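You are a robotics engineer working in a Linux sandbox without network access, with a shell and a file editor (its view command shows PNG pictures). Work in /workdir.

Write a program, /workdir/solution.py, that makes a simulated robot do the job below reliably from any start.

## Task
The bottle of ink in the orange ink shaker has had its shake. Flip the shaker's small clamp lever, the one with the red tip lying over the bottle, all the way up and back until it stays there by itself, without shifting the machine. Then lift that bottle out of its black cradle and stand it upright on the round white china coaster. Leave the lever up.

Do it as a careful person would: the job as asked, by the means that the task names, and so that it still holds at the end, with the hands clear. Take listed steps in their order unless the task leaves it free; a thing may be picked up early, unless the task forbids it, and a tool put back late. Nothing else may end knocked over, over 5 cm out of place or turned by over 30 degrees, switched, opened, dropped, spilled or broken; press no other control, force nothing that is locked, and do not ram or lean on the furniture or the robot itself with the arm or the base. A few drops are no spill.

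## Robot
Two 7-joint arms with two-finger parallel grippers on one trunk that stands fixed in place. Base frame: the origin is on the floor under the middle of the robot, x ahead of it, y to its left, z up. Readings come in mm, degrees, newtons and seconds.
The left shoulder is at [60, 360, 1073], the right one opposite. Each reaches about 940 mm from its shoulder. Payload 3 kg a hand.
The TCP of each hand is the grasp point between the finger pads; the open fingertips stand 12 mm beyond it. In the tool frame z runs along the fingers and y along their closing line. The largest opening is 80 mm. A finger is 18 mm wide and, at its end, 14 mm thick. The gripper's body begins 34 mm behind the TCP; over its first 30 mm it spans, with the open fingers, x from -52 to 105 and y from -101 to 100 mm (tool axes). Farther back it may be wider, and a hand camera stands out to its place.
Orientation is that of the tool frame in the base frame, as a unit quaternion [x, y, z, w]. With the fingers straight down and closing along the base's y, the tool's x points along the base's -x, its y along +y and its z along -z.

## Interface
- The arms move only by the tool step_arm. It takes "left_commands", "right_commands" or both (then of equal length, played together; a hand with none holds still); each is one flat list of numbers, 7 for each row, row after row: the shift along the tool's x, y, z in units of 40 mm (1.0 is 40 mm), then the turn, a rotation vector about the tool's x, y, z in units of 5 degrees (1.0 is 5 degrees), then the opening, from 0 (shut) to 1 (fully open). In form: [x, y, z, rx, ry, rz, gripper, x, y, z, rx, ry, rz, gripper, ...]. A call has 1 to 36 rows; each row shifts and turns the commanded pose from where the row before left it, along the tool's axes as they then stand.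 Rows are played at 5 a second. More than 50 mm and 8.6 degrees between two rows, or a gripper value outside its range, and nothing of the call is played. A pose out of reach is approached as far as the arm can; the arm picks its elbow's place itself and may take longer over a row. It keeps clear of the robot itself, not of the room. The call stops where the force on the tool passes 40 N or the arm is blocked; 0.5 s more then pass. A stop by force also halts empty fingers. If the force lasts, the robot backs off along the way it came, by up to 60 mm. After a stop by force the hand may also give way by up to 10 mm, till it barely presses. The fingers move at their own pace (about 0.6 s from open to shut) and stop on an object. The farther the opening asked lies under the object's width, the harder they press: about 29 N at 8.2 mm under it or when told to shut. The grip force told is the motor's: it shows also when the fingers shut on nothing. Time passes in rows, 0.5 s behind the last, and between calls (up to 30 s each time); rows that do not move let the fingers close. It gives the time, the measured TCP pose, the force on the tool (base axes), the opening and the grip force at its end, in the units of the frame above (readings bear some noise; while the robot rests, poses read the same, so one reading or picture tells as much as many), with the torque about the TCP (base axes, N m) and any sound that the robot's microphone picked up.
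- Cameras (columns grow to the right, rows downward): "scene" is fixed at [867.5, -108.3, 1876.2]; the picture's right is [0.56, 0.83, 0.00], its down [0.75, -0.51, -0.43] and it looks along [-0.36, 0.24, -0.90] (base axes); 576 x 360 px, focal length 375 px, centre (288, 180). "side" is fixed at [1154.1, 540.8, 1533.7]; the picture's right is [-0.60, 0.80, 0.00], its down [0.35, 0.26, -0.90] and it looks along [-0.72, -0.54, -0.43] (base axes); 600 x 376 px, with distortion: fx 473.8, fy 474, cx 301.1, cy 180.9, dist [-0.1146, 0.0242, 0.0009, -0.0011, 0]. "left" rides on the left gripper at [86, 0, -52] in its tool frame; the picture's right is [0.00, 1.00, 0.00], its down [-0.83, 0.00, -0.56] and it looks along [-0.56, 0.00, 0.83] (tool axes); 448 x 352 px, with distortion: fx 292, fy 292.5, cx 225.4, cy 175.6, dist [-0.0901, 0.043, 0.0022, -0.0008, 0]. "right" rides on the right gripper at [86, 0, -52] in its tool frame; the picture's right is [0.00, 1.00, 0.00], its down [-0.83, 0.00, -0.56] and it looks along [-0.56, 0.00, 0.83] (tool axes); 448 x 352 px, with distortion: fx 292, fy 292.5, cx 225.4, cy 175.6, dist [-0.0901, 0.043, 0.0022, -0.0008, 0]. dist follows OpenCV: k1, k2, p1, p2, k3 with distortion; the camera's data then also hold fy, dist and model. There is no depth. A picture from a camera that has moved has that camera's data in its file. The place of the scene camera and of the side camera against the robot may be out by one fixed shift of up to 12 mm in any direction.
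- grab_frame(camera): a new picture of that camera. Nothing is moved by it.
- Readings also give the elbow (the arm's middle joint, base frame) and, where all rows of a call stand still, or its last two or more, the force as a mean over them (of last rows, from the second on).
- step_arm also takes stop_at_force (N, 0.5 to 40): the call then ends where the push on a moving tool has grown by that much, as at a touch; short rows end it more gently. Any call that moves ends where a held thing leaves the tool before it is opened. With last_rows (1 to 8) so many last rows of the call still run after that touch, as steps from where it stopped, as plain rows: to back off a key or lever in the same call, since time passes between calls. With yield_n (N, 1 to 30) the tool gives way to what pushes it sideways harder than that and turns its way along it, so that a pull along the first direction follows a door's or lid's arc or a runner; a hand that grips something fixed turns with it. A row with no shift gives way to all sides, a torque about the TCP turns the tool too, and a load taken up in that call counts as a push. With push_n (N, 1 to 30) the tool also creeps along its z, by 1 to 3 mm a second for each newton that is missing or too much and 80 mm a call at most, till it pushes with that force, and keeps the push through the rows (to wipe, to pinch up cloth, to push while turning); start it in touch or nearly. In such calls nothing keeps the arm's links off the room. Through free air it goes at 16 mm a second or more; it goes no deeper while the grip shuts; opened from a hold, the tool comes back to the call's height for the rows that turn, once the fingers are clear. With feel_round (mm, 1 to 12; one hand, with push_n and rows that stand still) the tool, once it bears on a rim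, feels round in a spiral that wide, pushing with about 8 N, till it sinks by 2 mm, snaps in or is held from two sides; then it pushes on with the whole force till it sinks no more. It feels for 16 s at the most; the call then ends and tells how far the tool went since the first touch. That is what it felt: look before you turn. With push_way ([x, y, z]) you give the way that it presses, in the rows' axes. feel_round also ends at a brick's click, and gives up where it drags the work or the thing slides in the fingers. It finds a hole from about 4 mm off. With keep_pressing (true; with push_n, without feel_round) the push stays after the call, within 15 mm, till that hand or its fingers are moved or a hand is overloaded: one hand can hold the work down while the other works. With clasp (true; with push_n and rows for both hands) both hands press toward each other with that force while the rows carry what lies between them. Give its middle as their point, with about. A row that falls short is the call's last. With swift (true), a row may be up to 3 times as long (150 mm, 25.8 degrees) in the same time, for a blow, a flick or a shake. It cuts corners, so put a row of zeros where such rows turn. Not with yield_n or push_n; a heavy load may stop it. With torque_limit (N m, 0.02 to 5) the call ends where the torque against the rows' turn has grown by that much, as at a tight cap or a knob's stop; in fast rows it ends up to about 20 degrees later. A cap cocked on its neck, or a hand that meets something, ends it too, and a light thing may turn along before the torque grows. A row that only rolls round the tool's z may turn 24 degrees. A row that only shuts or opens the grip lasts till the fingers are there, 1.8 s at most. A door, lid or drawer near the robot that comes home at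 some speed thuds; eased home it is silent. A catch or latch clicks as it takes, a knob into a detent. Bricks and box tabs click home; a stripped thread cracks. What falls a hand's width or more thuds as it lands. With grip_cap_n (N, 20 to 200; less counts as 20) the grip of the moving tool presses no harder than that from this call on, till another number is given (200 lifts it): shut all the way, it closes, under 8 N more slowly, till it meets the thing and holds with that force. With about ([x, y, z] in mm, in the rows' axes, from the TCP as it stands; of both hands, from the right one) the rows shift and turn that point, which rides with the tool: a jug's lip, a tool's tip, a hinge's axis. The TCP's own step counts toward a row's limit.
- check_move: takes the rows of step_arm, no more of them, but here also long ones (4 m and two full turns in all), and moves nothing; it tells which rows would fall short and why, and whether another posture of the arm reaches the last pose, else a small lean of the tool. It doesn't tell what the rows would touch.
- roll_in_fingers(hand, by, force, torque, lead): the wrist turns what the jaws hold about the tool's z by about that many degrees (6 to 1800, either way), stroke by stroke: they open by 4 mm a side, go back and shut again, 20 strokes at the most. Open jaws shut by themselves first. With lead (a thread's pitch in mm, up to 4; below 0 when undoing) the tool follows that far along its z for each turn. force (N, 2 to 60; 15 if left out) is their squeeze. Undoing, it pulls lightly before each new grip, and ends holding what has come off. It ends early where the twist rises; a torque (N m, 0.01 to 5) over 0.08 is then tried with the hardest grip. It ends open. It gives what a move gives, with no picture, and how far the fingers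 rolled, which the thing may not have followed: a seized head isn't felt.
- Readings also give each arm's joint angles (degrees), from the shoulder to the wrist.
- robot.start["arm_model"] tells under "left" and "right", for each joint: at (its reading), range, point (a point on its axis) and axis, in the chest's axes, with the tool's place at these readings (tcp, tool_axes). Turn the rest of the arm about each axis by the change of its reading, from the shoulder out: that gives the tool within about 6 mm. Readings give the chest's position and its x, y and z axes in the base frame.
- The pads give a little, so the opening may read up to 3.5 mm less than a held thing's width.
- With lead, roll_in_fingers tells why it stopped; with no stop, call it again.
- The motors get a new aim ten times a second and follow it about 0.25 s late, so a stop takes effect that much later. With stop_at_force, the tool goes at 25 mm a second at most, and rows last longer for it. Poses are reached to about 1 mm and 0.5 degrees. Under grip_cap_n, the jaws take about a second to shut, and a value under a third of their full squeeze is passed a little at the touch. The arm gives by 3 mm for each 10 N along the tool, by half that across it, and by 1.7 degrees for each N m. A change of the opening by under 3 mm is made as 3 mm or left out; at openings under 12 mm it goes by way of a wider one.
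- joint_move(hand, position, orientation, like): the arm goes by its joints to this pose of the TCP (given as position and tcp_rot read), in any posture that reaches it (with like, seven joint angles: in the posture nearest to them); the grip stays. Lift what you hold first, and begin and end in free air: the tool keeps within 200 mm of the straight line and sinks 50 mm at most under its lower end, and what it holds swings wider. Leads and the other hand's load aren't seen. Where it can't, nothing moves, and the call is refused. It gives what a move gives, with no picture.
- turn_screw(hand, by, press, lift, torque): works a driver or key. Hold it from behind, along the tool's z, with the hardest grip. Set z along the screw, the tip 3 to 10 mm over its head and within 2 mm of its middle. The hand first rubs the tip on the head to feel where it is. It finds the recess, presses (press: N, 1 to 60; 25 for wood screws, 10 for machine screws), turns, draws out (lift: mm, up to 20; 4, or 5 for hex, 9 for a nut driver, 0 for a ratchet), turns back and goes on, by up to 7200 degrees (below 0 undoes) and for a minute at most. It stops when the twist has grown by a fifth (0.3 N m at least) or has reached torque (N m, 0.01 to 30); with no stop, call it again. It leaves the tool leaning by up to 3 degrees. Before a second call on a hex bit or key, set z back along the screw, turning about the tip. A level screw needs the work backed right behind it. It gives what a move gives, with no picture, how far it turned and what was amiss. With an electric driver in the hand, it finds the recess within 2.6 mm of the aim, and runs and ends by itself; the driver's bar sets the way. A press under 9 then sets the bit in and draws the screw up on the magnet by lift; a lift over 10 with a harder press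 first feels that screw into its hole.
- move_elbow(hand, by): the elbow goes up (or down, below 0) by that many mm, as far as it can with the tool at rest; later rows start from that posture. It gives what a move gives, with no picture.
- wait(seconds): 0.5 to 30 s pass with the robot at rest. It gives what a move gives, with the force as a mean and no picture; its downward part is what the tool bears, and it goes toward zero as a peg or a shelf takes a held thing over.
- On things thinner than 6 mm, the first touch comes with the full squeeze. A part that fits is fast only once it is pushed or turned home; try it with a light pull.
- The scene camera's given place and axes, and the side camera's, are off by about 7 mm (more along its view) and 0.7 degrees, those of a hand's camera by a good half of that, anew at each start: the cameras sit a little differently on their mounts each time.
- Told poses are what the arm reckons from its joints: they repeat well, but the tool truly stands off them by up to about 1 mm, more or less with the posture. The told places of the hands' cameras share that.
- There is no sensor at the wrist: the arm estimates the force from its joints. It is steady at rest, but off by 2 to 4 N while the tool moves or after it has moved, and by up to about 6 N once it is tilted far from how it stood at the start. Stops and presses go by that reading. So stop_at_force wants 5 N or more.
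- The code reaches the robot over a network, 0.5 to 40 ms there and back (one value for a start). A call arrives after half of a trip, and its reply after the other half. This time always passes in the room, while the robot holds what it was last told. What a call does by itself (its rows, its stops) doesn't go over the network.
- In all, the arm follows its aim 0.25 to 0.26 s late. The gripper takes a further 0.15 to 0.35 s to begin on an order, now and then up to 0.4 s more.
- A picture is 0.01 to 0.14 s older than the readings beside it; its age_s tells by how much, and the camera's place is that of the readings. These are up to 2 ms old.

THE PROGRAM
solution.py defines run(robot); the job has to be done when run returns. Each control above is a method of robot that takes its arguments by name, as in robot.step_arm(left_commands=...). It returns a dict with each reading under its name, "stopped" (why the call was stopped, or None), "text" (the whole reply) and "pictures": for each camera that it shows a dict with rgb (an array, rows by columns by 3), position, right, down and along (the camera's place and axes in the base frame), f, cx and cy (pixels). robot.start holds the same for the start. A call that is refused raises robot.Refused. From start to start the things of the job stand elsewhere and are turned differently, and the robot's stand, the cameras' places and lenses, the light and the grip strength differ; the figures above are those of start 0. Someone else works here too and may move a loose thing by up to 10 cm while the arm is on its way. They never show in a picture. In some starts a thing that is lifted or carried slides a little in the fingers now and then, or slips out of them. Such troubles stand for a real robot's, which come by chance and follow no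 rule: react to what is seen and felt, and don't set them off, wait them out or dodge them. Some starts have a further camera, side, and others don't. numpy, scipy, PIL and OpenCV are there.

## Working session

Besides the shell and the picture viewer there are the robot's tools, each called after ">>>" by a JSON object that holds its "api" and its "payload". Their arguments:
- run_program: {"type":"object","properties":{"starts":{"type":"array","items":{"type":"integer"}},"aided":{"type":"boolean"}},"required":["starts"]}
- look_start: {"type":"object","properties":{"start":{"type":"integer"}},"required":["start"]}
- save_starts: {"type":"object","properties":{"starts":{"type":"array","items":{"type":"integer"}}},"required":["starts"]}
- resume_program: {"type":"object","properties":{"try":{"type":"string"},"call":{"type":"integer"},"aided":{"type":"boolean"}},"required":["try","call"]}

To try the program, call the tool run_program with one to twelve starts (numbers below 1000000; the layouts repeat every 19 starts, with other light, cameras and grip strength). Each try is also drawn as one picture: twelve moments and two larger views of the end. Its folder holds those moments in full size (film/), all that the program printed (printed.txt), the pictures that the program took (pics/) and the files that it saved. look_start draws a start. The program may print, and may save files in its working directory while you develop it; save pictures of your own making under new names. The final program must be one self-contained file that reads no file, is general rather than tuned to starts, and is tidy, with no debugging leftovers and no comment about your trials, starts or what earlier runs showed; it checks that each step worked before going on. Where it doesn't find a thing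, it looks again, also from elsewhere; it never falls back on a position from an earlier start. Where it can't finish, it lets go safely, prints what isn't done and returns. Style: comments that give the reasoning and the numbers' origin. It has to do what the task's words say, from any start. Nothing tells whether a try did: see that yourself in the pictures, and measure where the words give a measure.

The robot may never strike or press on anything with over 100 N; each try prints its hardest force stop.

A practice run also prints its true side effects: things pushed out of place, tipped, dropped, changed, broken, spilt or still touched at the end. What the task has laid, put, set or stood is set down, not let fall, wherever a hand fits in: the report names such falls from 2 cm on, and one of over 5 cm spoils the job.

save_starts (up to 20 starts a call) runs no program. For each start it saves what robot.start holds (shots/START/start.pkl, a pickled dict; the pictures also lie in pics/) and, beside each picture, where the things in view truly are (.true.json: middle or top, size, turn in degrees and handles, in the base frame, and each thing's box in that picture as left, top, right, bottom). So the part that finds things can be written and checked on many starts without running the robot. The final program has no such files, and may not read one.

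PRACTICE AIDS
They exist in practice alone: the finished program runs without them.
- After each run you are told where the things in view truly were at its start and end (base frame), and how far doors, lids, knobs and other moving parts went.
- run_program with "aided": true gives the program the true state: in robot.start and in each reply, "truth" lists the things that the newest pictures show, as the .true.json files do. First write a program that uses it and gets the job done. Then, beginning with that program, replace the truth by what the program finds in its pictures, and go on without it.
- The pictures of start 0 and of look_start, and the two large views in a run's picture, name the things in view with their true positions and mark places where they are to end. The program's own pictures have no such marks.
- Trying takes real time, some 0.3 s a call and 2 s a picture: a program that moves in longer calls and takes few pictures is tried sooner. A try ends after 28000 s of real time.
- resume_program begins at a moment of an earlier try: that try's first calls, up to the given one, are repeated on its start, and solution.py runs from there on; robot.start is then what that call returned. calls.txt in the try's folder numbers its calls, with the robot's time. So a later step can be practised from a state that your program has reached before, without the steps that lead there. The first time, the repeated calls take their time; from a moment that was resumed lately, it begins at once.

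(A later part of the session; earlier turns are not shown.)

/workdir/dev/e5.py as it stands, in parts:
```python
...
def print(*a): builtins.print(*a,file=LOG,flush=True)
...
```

View /workdir/v/a.png

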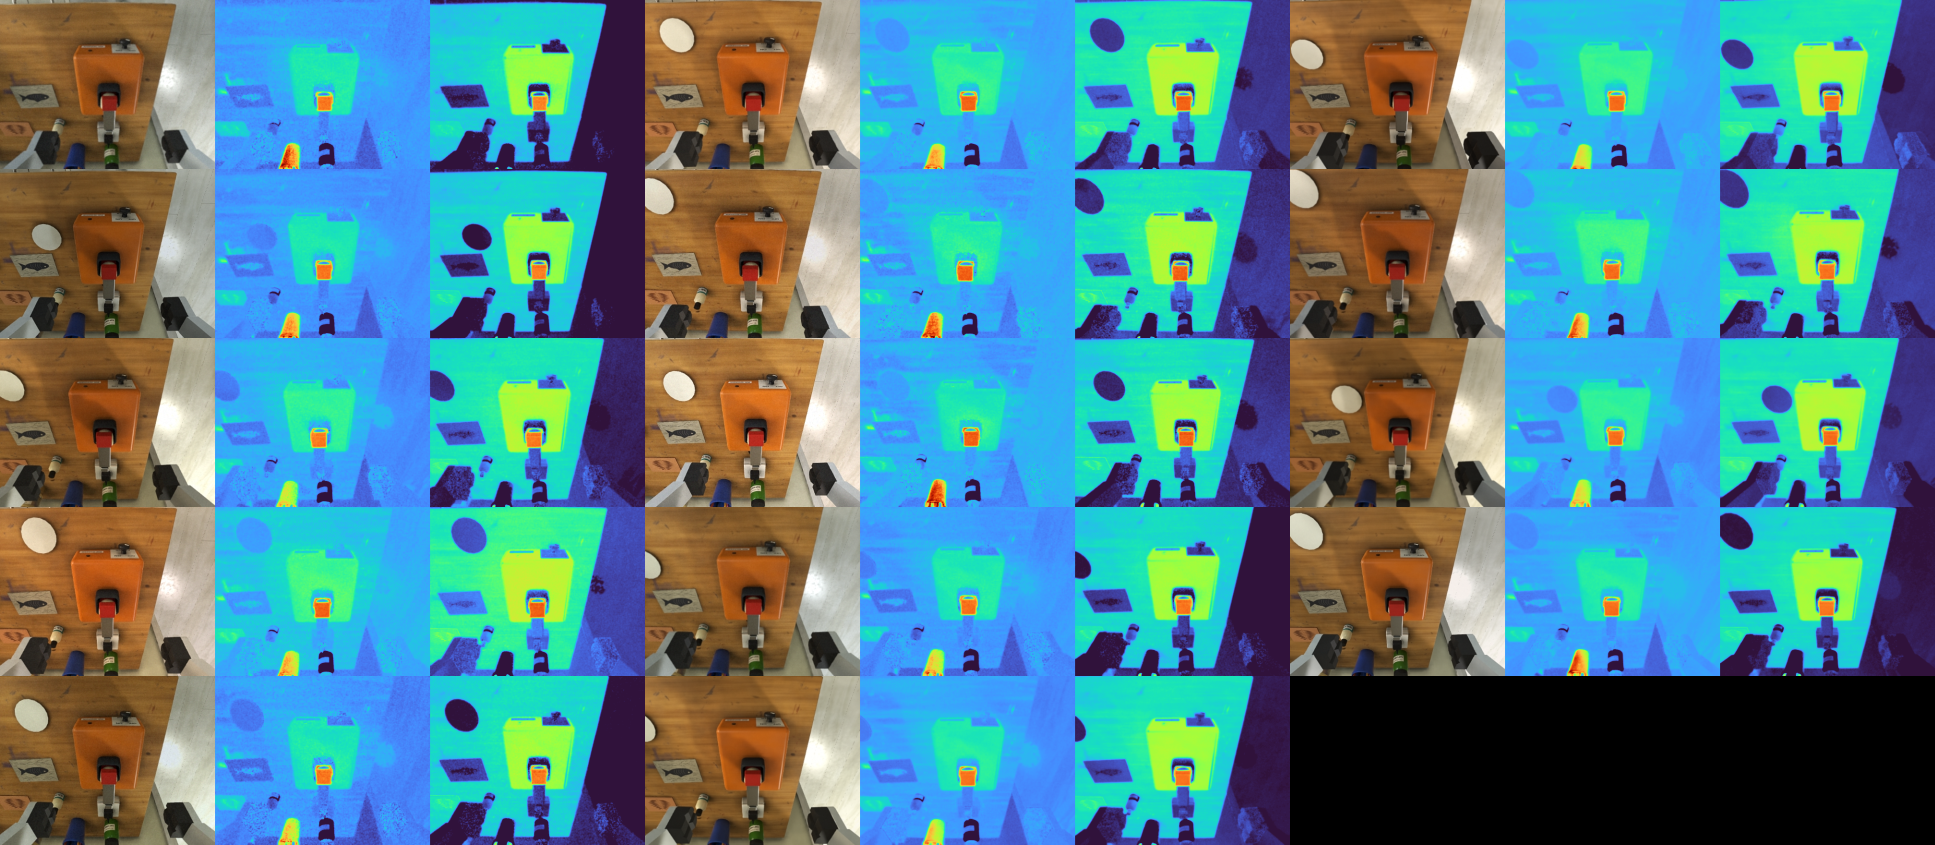

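```bash
cd /workdir; cat > dev/zoom.py <<'E'
import pickle,cv2,numpy as np
rows=[]
for d in ['runs/009_start4','runs/009_start11']:
    S={s['name']:s for s in pickle.load(open(d+'/shots.pkl','rb'))}
    def c(n,x0,y0,x1,y1,k):
        im=S[n]['pic']['rgb'][y0:y1,x0:x1,::-1]; im=(255*(im/255.)**0.6).astype(np.uint8)
        return cv2.resize(im,None,fx=k,fy=k,interpolation=cv2.INTER_CUBIC)
    rows.append(np.hstack([c('V2',0,252,448,352,3),c('V2c',150,252,310,352,3)]))
    rows.append(np.hstack([c('V1',150,160,300,310,3),c('V2',180,65,380,265,2.25),c('up',180,110,330,260,3),c('pre',140,40,298,190,3)]))
cv2.imwrite('v/a.png',np.vstack(rows))
print({k:v for k,v in S['V2']['pic'].items() if k!='rgb'}); print(S['V2']['truth'])
E
python3 dev/zoom.py
```

```text
{'position': array([ 543.8,  179.5, 1052.5]), 'right': array([ 0.3482,  0.8835, -0.3134]), 'down': array([0.1869, 0.2623, 0.9467]), 'along': array([ 0.9186, -0.3883, -0.0738]), 'f': 292.0, 'cx': 225.4, 'cy': 175.6, 'fy': 292.5, 'dist': array([-0.0901,  0.043 ,  0.0022, -0.0008,  0.    ]), 'model': 'radial', 'age_s': 0.096}
{'ink shaker clamp': {'name': 'ink shaker clamp', 'centre': [718.0, 130.0, 1065.0], 'handles': [[691.0, 130.0, 1067.0]], 'moves': 'turns', 'axis': [0.0, -1.0, 0.0], 'pivot': [776.0, 130.0, 1063.0], 'now': -2.5, 'shut_open': [-100.0, 0.0]}, 'red ink bottle': {'name': 'red ink bottle', 'centre': [736.0, 130.0, 1014.0], 'size': [37.0, 37.0, 82.0], 'yaw': 90.0, 'tilt': 0, 'foot_top_z': [973.0, 1055.0]}, 'china coaster': {'name': 'china coaster', 'centre': [712.0, -58.0, 884.0], 'size': [87.0, 87.0, 8.0], 'yaw': 179.0, 'tilt': 0, 'foot_top_z': [880.0, 888.0]}, 'ink shaker cradle': {'name': 'ink shaker cradle', 'centre': [749.0, 130.0, 992.0], 'moves': 'slides', 'axis': [0.0, -1.0, 0.0], 'now': -0.0, 'shut_open':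 [-6.0, 6.0]}, 'ink shaker power switch': {'name': 'ink shaker power switch', 'centre': [621.0, 170.0, 923.0], 'handles': [[618.0, 170.0, 923.0]], 'moves': 'turns', 'axis': [1.0, 0.0, 0.0], 'pivot': [636.0, 170.0, 923.0], 'now': 0.0, 'shut_open': [0.0, 90.0]}, 'ink shaker': {'name': 'ink shaker', 'centre': [736.0, 130.0, 922.0], 'size': [170.0, 200.0, 85.0], 'yaw': -90.0, 'tilt': 0, 'foot_top_z': [880.0, 965.0]}, 'ink shaker cord': {'name': 'ink shaker cord', 'centre': [972.0, 118.0, 895.0], 'corners': [[840.0, 80.0, 895.0], [840.0, 80.0, 895.0], [1061.0, 130.0, 909.0], [1061.0, 130.0, 902.0]], 'top_z': 941.0}, 'ink shaker plug': {'name': 'ink shaker plug', 'centre': [996.0, 130.0, 923.0], 'size': [36.0, 40.0, 43.0], 'yaw': 90.0, 'tilt': 0, 'foot_top_z': [901.0, 944.0]}, 'fish lino block': {'name': 'fish lino block', 'centre': [826.0, -130.0, 882.0], 'size': [150.0, 100.0, 3.0], 'yaw': -87.0, 'tilt': 0, 'foot_top_z': [880.0, 883.0]}, 'blue brayer': {'name': 'blue brayer', 'centre': [728.0, -310.0, 900.0], 'size': [81.0, 177.0, 39.0], 'yaw': -90.0, 'tilt': 1, 'foot_top_z': [880.0, 921.0]}, 'teal ink bottle': {'name': 'teal ink bottle', 'centre': [956.0, -65.0, 921.0], 'size': [37.0, 37.0, 82.0], 'yaw': -90.0, 'tilt': 0, 'foot_top_z': [880.0, 962.0]}, 'inking bench left drawer': {'name': 'inking bench left drawer', 'centre': [759.0, -103.0, 760.0], 'handles': [[524.0, -103.0, 772.0]], 'moves': 'slides', 'axis': [-1.0, 0.0, 0.0], 'now': 0.0, 'shut_open': [0.0, 360.0]}}
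```

View /workdir/v/a.png

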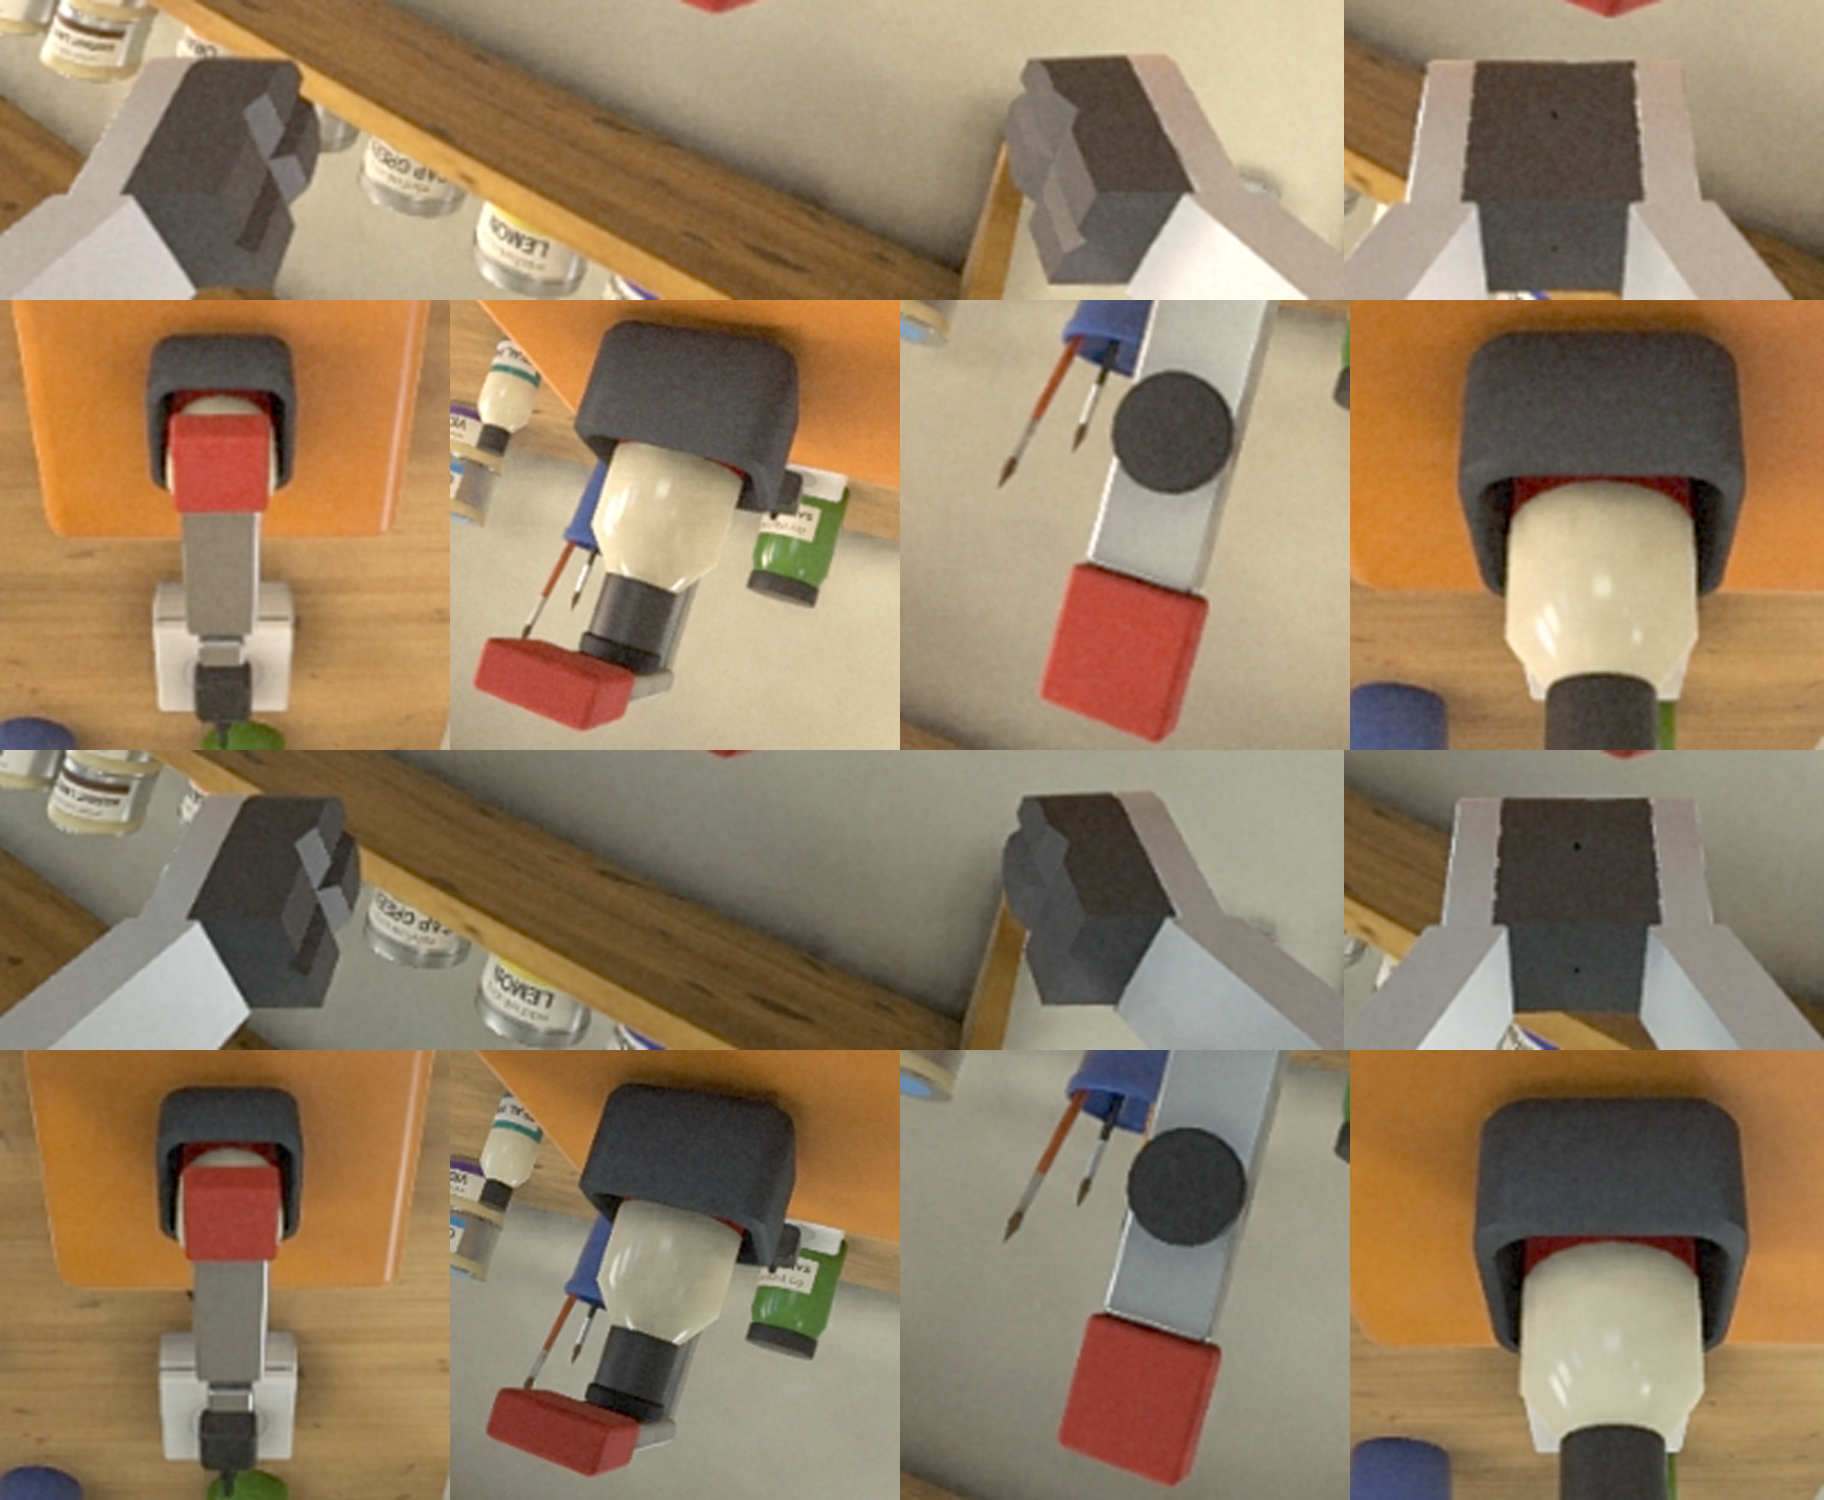

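```bash
cd /workdir; cat > dev/vis.py <<'E'
import numpy as np, cv2
from scipy.optimize import least_squares
from scipy.spatial.transform import Rotation as Rot

def turn(axis, degrees):
    return Rot.from_euler(axis, degrees, degrees=True)

def block(x, y, z, r):
    a = np.radians(np.linspace(0, 90, 4))
    arc = np.c_[np.cos(a), np.sin(a)] * r
    ring = np.vstack([((np.ptp(x) / 2 - r, np.ptp(y) / 2 - r) + arc) * (sx, sy)
                      for sx in (-1, 1) for sy in (-1, 1)]) + (np.mean(x), np.mean(y))
    return np.vstack([np.c_[ring, np.full(len(ring), h)] for h in z])

def drum(r, z, n=32):
    a = np.linspace(0, 2 * np.pi, n, endpoint=False)
    return np.vstack([np.c_[r * np.cos(a), r * np.sin(a), np.full(n, h)] for h in z])

class View:
    def __init__(self, pic, mount=np.zeros(6)):
        self.rgb = pic['rgb']
        self.place = np.array(pic['position'], float)
        self.axes = np.array([pic['right'], pic['down'], pic['along']], float)
        self.focal = np.array([pic['f'], pic.get('fy', pic['f'])], float)
        self.centre = np.array([pic['cx'], pic['cy']], float) - 0.5
        self.dist = np.array(pic.get('dist', np.zeros(5)), float)
        self.mount = mount
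        self.size = np.array(self.rgb.shape[1::-1])
        r, g, b = cv2.split(cv2.GaussianBlur(self.rgb.astype(np.float32), (0, 0), 0.7))
        level = np.maximum(r, b) + 15
        self.colour = {'red': np.minimum(r - 2 * g + b, 1.3 * (r - g)) / level,
                       'orange': np.minimum(r - g, 2.5 * (g - b)) / level * 2,
                       'black': (b - r) / level,
                       'white': (b - r) / level,
                       'dark': -np.log(level) * 0.7}
    def local(self, pts):
        return Rot.from_rotvec(np.radians(self.mount[3:])).apply((pts - self.place) @ self.axes.T - self.mount[:3])
    def project(self, pts):
        c = self.local(np.atleast_2d(pts))
        x, y = (c[:, :2] / np.maximum(c[:, 2:], 1.0)).T
        k1, k2, p1, p2, k3 = self.dist
        rr = np.minimum(x * x + y * y, 2.0)
        gain = 1 + rr * (k1 + rr * (k2 + rr * k3))
        return np.c_[x * gain + 2 * p1 * x * y + p2 * (rr + 2 * x * x),
                     y * gain + 2 * p2 * x * y + p1 * (rr + 2 * y * y)] * self.focal + self.centre
    def sample(self, colour, px):
        px = px.astype(np.float32)
        return cv2.remap(self.colour[colour], px[..., 0], px[..., 1], cv2.INTER_LINEAR, borderMode=cv2.BORDER_REPLICATE)
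    def outline(self, solid, n=80):
        c = self.local(solid)
        flat = c[:, :2] / np.maximum(c[:, 2:], 1.0)
        i = cv2.convexHull(flat.astype(np.float32), returnPoints=False).ravel()
        j = np.roll(i, -1)
        length = np.linalg.norm(flat[j] - flat[i], axis=1) + 1e-9
        s = (np.arange(n) + 0.5) / n * length.sum()
        k = np.searchsorted(np.cumsum(length), s)
        t = (np.cumsum(length)[k] - s) / length[k]
        t = t / c[i[k], 2] / (t / c[i[k], 2] + (1 - t) / c[j[k], 2])
        mix = np.zeros((n, len(solid)))
        mix[np.arange(n), i[k]] = t
        mix[np.arange(n), j[k]] = 1 - t
        d = (flat[j] - flat[i])[k] / length[k, None]
        normal = np.c_[d[:, 1], -d[:, 0]]
        px = self.project(mix @ solid)
        seen = np.all((px > 3) & (px < self.size - 4), axis=1) & (mix @ c[:, 2] > 20)
        return mix[seen], px[seen], normal[seen]
    def edges(self, colour, solid, reach, n=80):
        mix, px, normal = self.outline(solid, n)
        if not len(px):
            return mix, px, normal, 0
        s = np.arange(-reach - 2, reach + 2.1, 0.5)
        line = self.sample(colour, px[:, None] + s[None, :, None] * normal[:, None])
        fall = line[:, :-6] - line[:, 6:]
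        k = np.argmax(fall[:, 1:-1], axis=1) + 1
        a, b, c = (fall[np.arange(len(k)), k + d] for d in (-1, 0, 1))
        good = (b > 0.12) & (b >= a) & (b >= c)
        at = s[k + 3] + 0.25 * (c - a) / np.maximum(2 * b - a - c, 1e-6)
        return mix[good], (px + at[:, None] * normal)[good], normal[good], len(px)

def fit(parts, guess, spread, reaches=(12, 6, 3, 2)):
    guess = now = np.array(guess, float)
    for reach in reaches:
        found = [view.edges(colour, solid, reach) for view, colour, solid in parts(now)]
        def misses(p):
            return [np.sum((view.project(mix @ solid) - px) * normal, axis=1) if len(mix) else np.zeros(0)
                    for (view, _, solid), (mix, px, normal, _) in zip(parts(p), found)]
        def cost(p):
            m = np.concatenate(misses(p)) / (reach / 3)
            return np.r_[np.sign(m) * np.sqrt(np.log1p(m * m)) * 0.5, (p - guess) / spread]
        now = least_squares(cost, now, x_scale=spread, max_nfev=12, diff_step=None).x
    return now, [np.sum(np.abs(m) < 1.5) / max(f[3], 1) for m, f in zip(misses(now), found)]
E
cat > dev/dims.py <<'E'
import sys; sys.path.insert(0,'dev')
from vis import *
import pickle,glob
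np.set_printoptions(precision=2,suppress=True,linewidth=200)
names='cl cw cz0 cz1 cr cb  kl kw kz0 kz1 kr t0 t1 tw tz0 tz1 cR'.split()
D0=np.array([100,85,3,85,10,5, 27.5,27.5,88,123,10, 72,100,14,-5.5,5.5,43.5])
def solids(D,O,ang):
    cl,cw,cz0,cz1,cr,cb,kl,kw,kz0,kz1,kr,t0,t1,tw,tz0,tz1,cR=D
    case=np.vstack([block((-cl,cl),(-cw,cw),(cz0+cb,cz1-cb),cr),block((-cl+cb,cl-cb),(-cw+cb,cw-cb),(cz0,cz1),max(cr-cb,1))])+O
    cradle=block((-kl,kl),(-kw,kw),(kz0,kz1),kr)+O
    tip=turn('y',ang).apply(block((-t1,-t0),(-tw,tw),(tz0,tz1),1.5))+O+(40,0,183)
    return case,cradle,tip
def load(d):
    S={s['name']:s for s in pickle.load(open(d+'/shots.pkl','rb'))}
    P=np.array(S['V1']['truth']['ink shaker clamp']['pivot']); O=P-(40,0,183)
    V={n:View(S[n]['pic']) for n in ('V1','V2','up','pre','at','held3') }
    C=np.array(S['held3']['truth']['china coaster']['centre'])-(0,0,4)
    sl=S['pre']['truth']['ink shaker cradle']['now']
    return S,O,V,C,sl
def mk(S,O,V,C,sl,D,m):
    for v in V.values(): v.mount=m
    case,cradle,tip=solids(D,O,2.5); _,cr2,tip2=solids(D,O-(0,sl,0),100)
    co=drum(D[-1],(0,8))+C
    return [(V['V1'],'orange',case),(V['V1'],'black',cradle),(V['V1'],'red',tip),(V['V2'],'orange',case),(V['V2'],'black',cradle),(V['V2'],'red',tip),
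        (V['up'],'red',tip2),(V['pre'],'orange',case),(V['pre'],'black',cr2),(V['V1'],'white',co),(V['held3'],'white',co)]
if __name__=='__main__':
  res=[];ims=[]
  for d in sorted(glob.glob('runs/00[89]_*')):
    X=load(d)
    m,q=fit(lambda p:mk(*X,D0,p),np.zeros(6),np.array([3,3,4,.4,.4,.4]),(16,8,4))
    p,q=fit(lambda p:mk(*X,p[6:],p[:6]),np.r_[m,D0],np.r_[3,3,4,.4,.4,.4,np.full(len(D0),2)],(5,3,2))
    print(d[5:],X[4],p[:6],np.array(q)); res.append(p)
    if len(ims)<8:
        pics={}
        for v,c,s in mk(*X,p[6:],p[:6]):
            im=pics.setdefault(id(v),v.rgb[...,::-1].copy())
            for x in v.outline(s)[1]: cv2.circle(im,tuple(np.round(x).astype(int)),1,(0,255,0),-1)
        ims+=list(pics.values())[:4]
  res=np.array(res)
  print('mount mean',res[:,:6].mean(0),'sd',res[:,:6].std(0))
  for n,a,b in zip(names,res[:,6:].mean(0),res[:,6:].std(0)): print('%s %.1f(%.1f)'%(n,a,b),end='  ')
  cv2.imwrite('v/a.png',np.vstack([np.hstack(ims[:4]),np.hstack(ims[4:8])]))
E
time python3 dev/dims.py
```

```text
008_start1 -0.0 [-3.38 -4.39 -8.54 -0.22 -0.22 -0.24] [0.69 0.55 0.85 0.44 0.64 0.86 1.   0.72 0.64 0.   0.41]
008_start2 -0.0 [-1.71 -5.64 -2.11  0.1  -0.3  -0.56] [0.85 0.55 0.8  0.57 0.65 0.65 1.   0.77 0.8  0.65 0.33]
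009_start10 0.0 [-3.77 -3.93  6.34  0.21  0.44 -0.54] [0.85 0.54 0.81 0.63 0.56 0.64 0.99 0.69 0.75 0.69 0.36]
009_start11 0.0 [-1.85 -3.14 -5.56 -0.26 -0.16 -0.54] [0.84 0.6  0.84 0.68 0.69 0.64 1.   0.53 0.8  0.76 0.33]
009_start13 0.0 [ 5.59 -8.25  0.75  0.39  0.11  0.3 ] [0.8  0.55 0.94 0.61 0.68 0.86 1.   0.8  0.78 0.74 0.5 ]
009_start14 0.0 [ 1.99 -2.53  7.77  0.01  0.09 -0.06] [0.69 0.64 0.8  0.5  0.65 0.69 1.   0.75 0.81 0.81 0.32]
009_start15 -0.0 [ 6.13 -2.44 -0.86  0.35 -0.44 -0.56] [0.84 0.56 0.82 0.5  0.66 0.75 1.   0.73 0.8  0.91 0.35]
009_start16 0.0 [-4.48 -3.77 -8.12  0.57  0.04 -0.2 ] [0.78 0.55 0.79 0.65 0.66 0.74 1.   0.68 0.8  0.74 0.31]
009_start17 0.0 [-3.01  0.16 -5.38  0.32  0.38 -0.33] [0.79 0.55 0.8  0.52 0.65 0.74 1.   0.77 0.79 0.66 0.35]
009_start4 -0.0 [ 1.27 -3.73  0.89  0.05 -0.16 -0.21] [0.66 0.54 0.84 0.43 0.65 0.72 1.   0.74 0.8  0.64 0.38]
009_start5 0.0 [-0.81  2.26  6.32 -0.06 -0.19 -0.29] [0.78 0.81 0.78 0.65 0.62 0.85 1.   0.54 0.61 1.   0.25]
009_start6 -0.0 [ 1.58 -3.41 -1.47  0.54 -0.25 -0.22] [0.74 0.55 0.84 0.43 0.65 0.79 1.   0.63 0.81 0.78 0.47]
009_start7 -0.0 [-1.54 -1.18  2.4   0.38 -0.05 -0.08] [0.82 0.75 0.79 0.57 0.62 0.86 1.   0.69 0.8  0.93 0.31]
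009_start9 0.0 [ 0.14 -3.78  3.12  0.45 -0.03 -0.3 ] [0.81 0.56 0.8  0.48 0.64 0.72 1.   0.59 0.8  1.   0.39]
mount mean [-0.28 -3.13 -0.32  0.2  -0.05 -0.27] sd [3.16 2.4  5.09 0.26 0.24 0.23]
cl 101.7(0.5)  cw 84.8(0.5)  cz0 2.2(0.2)  cz1 82.1(0.6)  cr 10.2(0.2)  cb 5.5(0.6)  kl 27.9(0.5)  kw 27.3(0.1)  kz0 89.2(0.5)  kz1 120.6(0.4)  kr 9.8(0.6)  t0 70.8(0.2)  t1 99.7(0.3)  tw 13.8(0.1)  tz0 -5.8(0.5)  tz1 5.6(0.3)  cR 43.4(0.5)  
real	0m18.777s
user	0m33.229s
sys	0m0.180s
```

View /workdir/v/a.png

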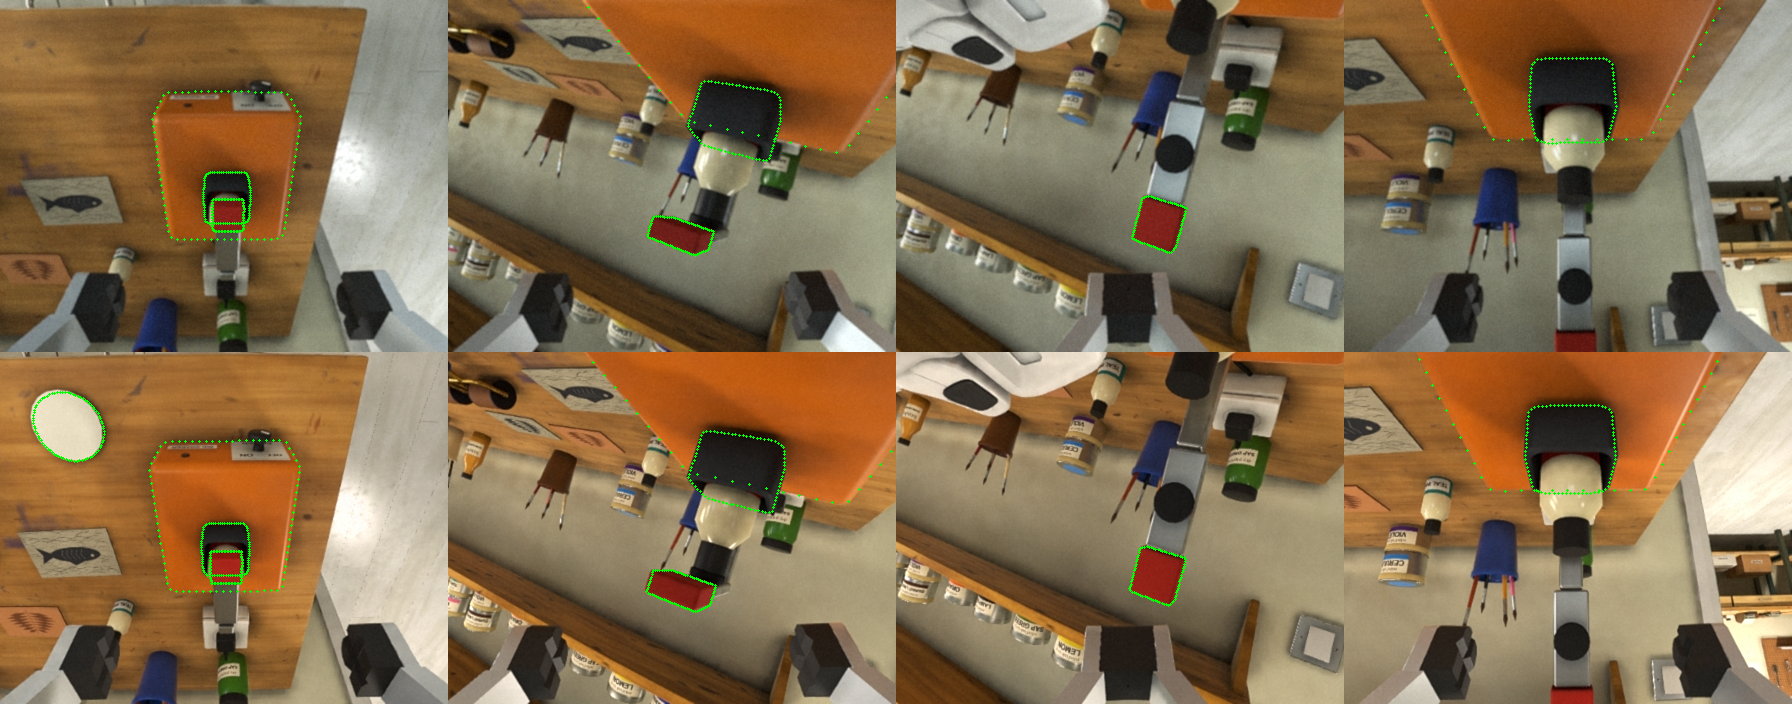

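```bash
cd /workdir; sed -i "s|'dark': -np.log(level) \* 0.7|'dark': -np.minimum(level, 150) / 100|" dev/vis.py
cat > dev/pads.py <<'E'
import sys; sys.path.insert(0,'dev')
from dims import *
D1=np.array([101.7,84.8,2.2,82.1,10.2,5.5,27.9,27.3,89.2,120.6,9.8,70.8,99.7,13.8,-5.8,5.6,43.4])
pn='px z0 z1 yi yo yc'.split()
P0=np.array([9,-9,12,0,7.7,7.7])
def pads(S,VV,P,m):
    px,z0,z1,yi,yo,yc=P; out=[]
    for n,v in VV.items():
        v.mount=m; s=S[n]; R=Rot.from_quat(s['q']); h=s['opening']/2
        ys=[(h+yi,h+yo),(-h-yo,-h-yi)] if h>5 else [(-yc,yc)]
        for y in ys: out.append((v,'dark',R.apply(block((-px,px),y,(z0,z1),0.1))+s['p']))
    return out
res=[];ims=[]
for d in sorted(glob.glob('runs/00[89]_*')):
    X=load(d); S=X[0]
    VV={n:View(S[n]['pic']) for n in ('V1','V1c','V2','V2c')}
    sp=np.array([3,3,5,.3,.3,.3])
    m,q=fit(lambda p:mk(*X,D1,p),np.zeros(6),sp,(16,8,4,2))
    P,q=fit(lambda p:pads(S,VV,p,m),P0,np.full(6,3.),(12,6,3,2))
    print(d[5:],m,P,np.array(q)); res.append(P)
    if len(ims)<8:
        pics={}
        for v,c,s in pads(S,VV,P,m):
            im=pics.setdefault(id(v),cv2.resize(v.rgb[...,::-1],None,fx=3,fy=3,interpolation=cv2.INTER_CUBIC))
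            for x in v.outline(s)[1]: cv2.circle(im,tuple(np.round(x*3+1).astype(int)),1,(0,255,0),-1)
        L=list(pics.values()); ims+=[np.hstack([L[0][750:],L[1][750:,450:950]]),np.hstack([L[2][750:],L[3][750:,450:950]])]
res=np.array(res)
for n,a,b in zip(pn,res.mean(0),res.std(0)): print('%s %.1f(%.1f)'%(n,a,b),end='  ')
cv2.imwrite('v/a.png',np.vstack(ims[:4]))
E
time python3 dev/pads.py
```

```text
008_start1 [-3.06 -4.84 -7.32 -0.16 -0.15 -0.18] [ 9.21 -7.37  7.64  1.35 10.36  7.33] [0.68 0.64 0.5  0.25 0.5  0.53]
008_start2 [-1.4  -5.19 -1.81 -0.   -0.23 -0.5 ] [ 9.35 -5.62  9.78  2.   11.5   8.51] [0.84 0.78 0.6  0.31 0.59 0.64]
009_start10 [-3.4  -3.02  6.24  0.03  0.5  -0.46] [ 7.92 -3.77 10.92  0.8  12.26  8.19] [0.16 0.72 0.49 0.41 0.56 0.52]
009_start11 [-1.69 -3.14 -5.16 -0.26 -0.12 -0.48] [ 8.78 -6.59  9.27  0.62 10.46  7.83] [0.69 0.49 0.62 0.24 0.51 0.55]
009_start13 [ 5.49 -7.56  1.68  0.28  0.08  0.36] [ 7.6  -5.03 10.19  0.6  11.83  8.64] [0.29 0.56 0.11 0.84 0.89 0.81]
009_start14 [ 1.7  -2.18  7.13 -0.05  0.03 -0.03] [ 7.3  -5.45 11.42  1.42 10.82  7.97] [0.31 0.58 0.62 0.45 0.59 0.6 ]
009_start15 [ 6.21 -2.16 -0.2   0.3  -0.43 -0.49] [ 7.3  -6.93 10.88  1.85  9.91  7.56] [0.23 0.62 0.53 0.46 0.61 0.35]
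009_start16 [-4.34 -2.26 -7.49  0.28  0.05 -0.11] [ 9.55 -5.76  8.87  1.58 10.43  8.35] [0.8  0.8  0.74 0.31 0.68 0.62]
009_start17 [-2.85 -0.18 -4.41  0.37  0.42 -0.33] [ 9.57 -6.29  8.4   1.81 11.03  8.37] [0.68 0.68 0.6  0.28 0.65 0.7 ]
009_start4 [ 1.62 -3.46  1.53  0.01 -0.08 -0.19] [ 9.86 -5.71  8.94  2.3  11.38  7.84] [0.81 0.53 0.45 0.24 0.7  0.66]
009_start5 [-1.14  1.43  4.32  0.08 -0.22 -0.18] [ 7.19 -6.68 10.61 -0.48 10.16  7.67] [0.54 0.31 0.46 0.44 0.28 0.41]
009_start6 [ 1.64 -3.13 -1.36  0.45 -0.24 -0.16] [ 8.06 -5.97 10.78  1.86 10.15  8.02] [0.29 0.46 0.54 0.31 0.62 0.46]
009_start7 [-1.76 -1.72  0.09  0.4  -0.07 -0.07] [10.08 -5.45  8.79  2.12 10.99  7.74] [0.81 0.78 0.5  0.25 0.75 0.66]
009_start9 [ 0.29 -3.25  2.86  0.33 -0.   -0.17] [10.27 -5.6   8.58  2.21 10.64  7.66] [0.68 0.73 0.43 0.17 0.77 0.62]
px 8.7(1.1)  z0 -5.9(0.9)  z1 9.6(1.1)  yi 1.4(0.8)  yo 10.9(0.7)  yc 8.0(0.4)  
real	0m9.358s
user	0m9.425s
sys	0m0.128s
```

View /workdir/v/a.png

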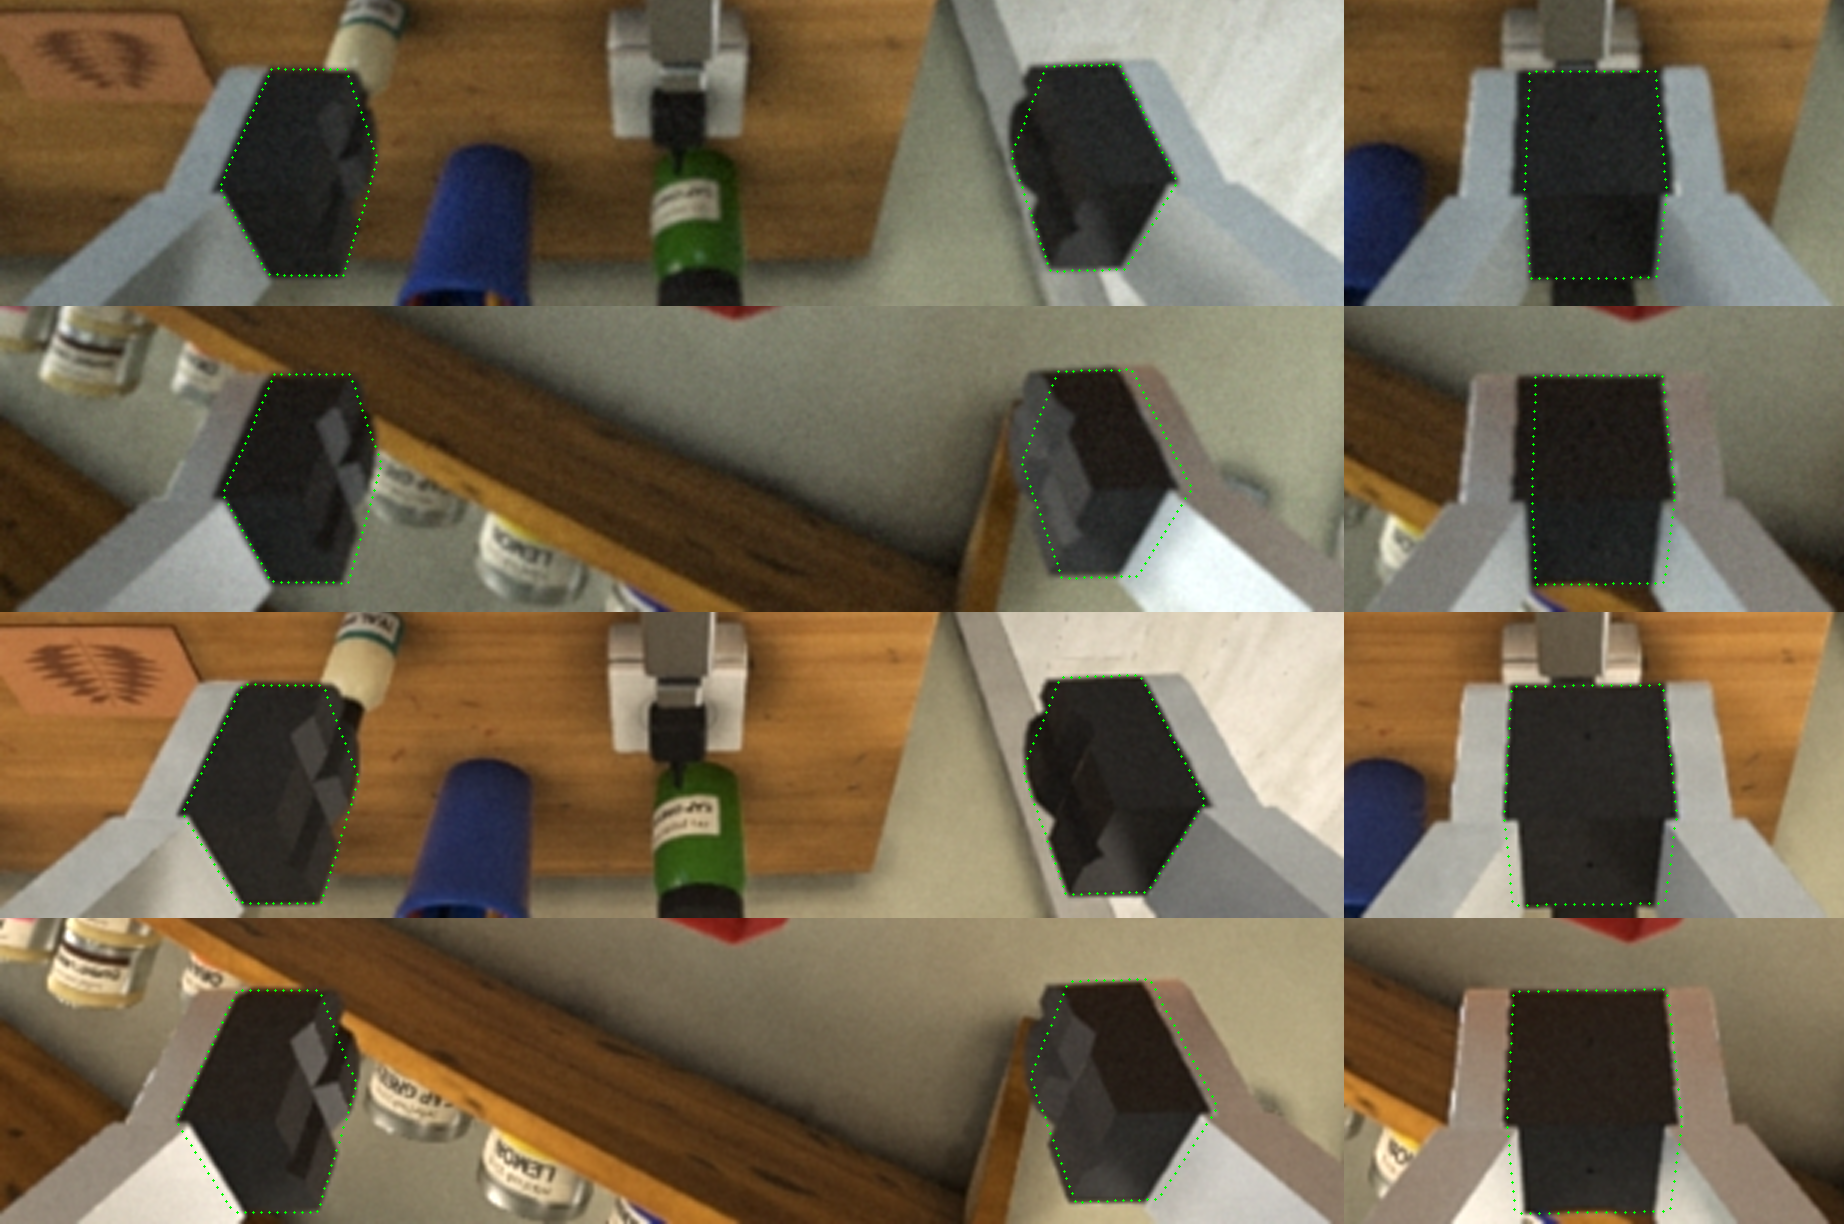

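```bash
cd /workdir; cat > dev/joint.py <<'E'
import sys; sys.path.insert(0,'dev')
from dims import *
names='cl cw cz0 cz1 cr cb  kl kw kz0 kz1 kr t0 t1 tw tz0 tz1 cR cR0 bR bz0 bz1 capR capz0 capz1'.split()
D=np.array([100,85,2,85,10,5.5,27.5,27.3,91,123,10,71,100,13.8,-3,8,43.4,40,18.5,0,30,11,64,82])
def bottle(s):
    b=s['truth']['red ink bottle']; return np.array(b['centre'])-(0,0,41)
data=[]
for d in sorted(glob.glob('runs/00[89]_*')):
    if d.endswith('start6'): continue
    S,O,V,C,sl=load(d); V.update({n:View(S[n]['pic']) for n in ('held1','end','down')}); data.append((S,O,V,C,sl))
def parts(X,D,m):
    S,O,V,C,sl=X
    for v in V.values(): v.mount=m
    case,cradle,tip=solids(D[:17],O,2.5); _,cr2,tip2=solids(D[:17],O-(0,sl,0),100)
    co=np.vstack([drum(D[16],(8,)),drum(D[17],(0,))])+C
    band=drum(D[18],D[19:21]); cap=drum(D[21],D[22:24])
    return [(V['V1'],'orange',case),(V['V1'],'black',cradle),(V['V1'],'red',tip),(V['V2'],'orange',case),(V['V2'],'black',cradle),(V['V2'],'red',tip),
        (V['up'],'red',tip2),(V['pre'],'orange',case),(V['pre'],'black',cr2),(V['at'],'black',cr2),(V['V1'],'white',co),(V['held3'],'white',co),(V['end'],'white',co),
        (V['held1'],'red',band+bottle(S['held1'])),(V['end'],'red',band+bottle(S['end'])),(V['pre'],'dark',cap+bottle(S['pre'])),(V['end'],'dark',cap+bottle(S['end']))]
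sp=np.array([3,3,5,.3,.3,.3]); n=len(data); k=len(D)
M=np.array([fit(lambda p:parts(X,D,p),np.zeros(6),sp,(16,8))[0] for X in data]); D0=D.copy()
for reach in (8,5,4,3,3,2):
    H=np.zeros((k+6*n,)*2); g=np.zeros(k+6*n); Q=[]
    for i,X in enumerate(data):
        found=[v.edges(c,s,reach) for v,c,s in parts(X,D,M[i])]
        def miss(p): return [np.sum((v.project(f[0]@s)-f[1])*f[2],1) if len(f[0]) else np.zeros(0) for (v,_,s),f in zip(parts(X,p[:k],p[k:]),found)]
        p=np.r_[D,M[i]]; rr=miss(p); r=np.concatenate(rr); Q.append([np.sum(abs(a)<1.5)/max(f[3],1) for a,f in zip(rr,found)])
        J=np.array([(np.concatenate(miss(p+e*1e-2))-r)/1e-2 for e in np.eye(k+6)]).T
        w=1/(1+(r/(reach/2.5))**2)/9; idx=np.r_[0:k,k+6*i:k+6*i+6]
        H[np.ix_(idx,idx)]+=J.T@(w[:,None]*J); g[idx]+=J.T@(w*r)
    pr=np.r_[np.full(k,4.),np.tile(sp,n)]; x=np.r_[D-D0,M.ravel()]
    dx=-np.linalg.solve(H+np.diag(1/pr**2),g+x/pr**2); D=D+dx[:k]; M=M+dx[k:].reshape(n,6)
print(' '.join('%s=%.1f'%a for a in zip(names,D))); print(M.mean(0),M.std(0)); print(np.mean(Q,0)); print(M)
pickle.dump((D,M),open('dev/joint.pkl','wb'))
ims=[]
for i in (0,8):
    pics={}
    for v,c,s in parts(data[i],D,M[i]):
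        im=pics.setdefault(id(v),v.rgb[...,::-1].copy())
        for x in v.outline(s,50)[1]: im[int(round(x[1])),int(round(x[0]))]=(0,255,0)
    L=list(pics.values()); ims.append(np.hstack([L[j] for j in (4,5,6,7)]))
cv2.imwrite('v/a.png',np.vstack(ims))
E
time python3 dev/joint.py
```

```text
cl=96.6 cw=83.3 cz0=14.8 cz1=83.9 cr=2.5 cb=4.5 kl=26.3 kw=27.0 kz0=90.1 kz1=121.7 kr=6.8 t0=71.3 t1=100.0 tw=13.7 tz0=-5.2 tz1=5.9 cR=45.4 cR0=38.5 bR=18.8 bz0=0.2 bz1=25.9 capR=10.7 capz0=64.3 capz1=82.2
[-0.35 -1.11  2.27 -0.14 -0.02  0.04] [3.38 2.14 4.56 0.18 0.21 0.21]
[0.71 0.75 0.82 0.5  0.58 0.83 0.99 0.79 0.74 0.39 0.91 0.8  0.79 0.61 0.63 0.88 0.95]
[[-3.7  -3.07 -4.03 -0.4  -0.26 -0.11]
 [-1.64 -3.47  0.66 -0.28 -0.28 -0.23]
 [-3.82 -1.69  8.71 -0.13  0.38 -0.18]
 [-1.21 -1.44 -2.82 -0.45 -0.04 -0.1 ]
 [ 5.17 -5.26  3.99 -0.13  0.03  0.54]
 [ 2.37 -0.62  9.15 -0.28  0.18  0.24]
 [ 6.73 -0.38  2.25  0.02 -0.29 -0.18]
 [-4.9  -1.33 -5.81  0.21 -0.06  0.1 ]
 [-2.96  1.97 -1.34  0.04  0.35 -0.03]
 [ 1.69 -1.73  4.39 -0.26 -0.06  0.06]
 [-1.12  3.28  6.6  -0.16 -0.19  0.11]
 [-1.64  0.4   2.43  0.02 -0.04  0.23]
 [ 0.52 -1.13  5.29 -0.03  0.05  0.05]]
real	0m7.903s
user	0m7.660s
sys	0m0.420s
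```

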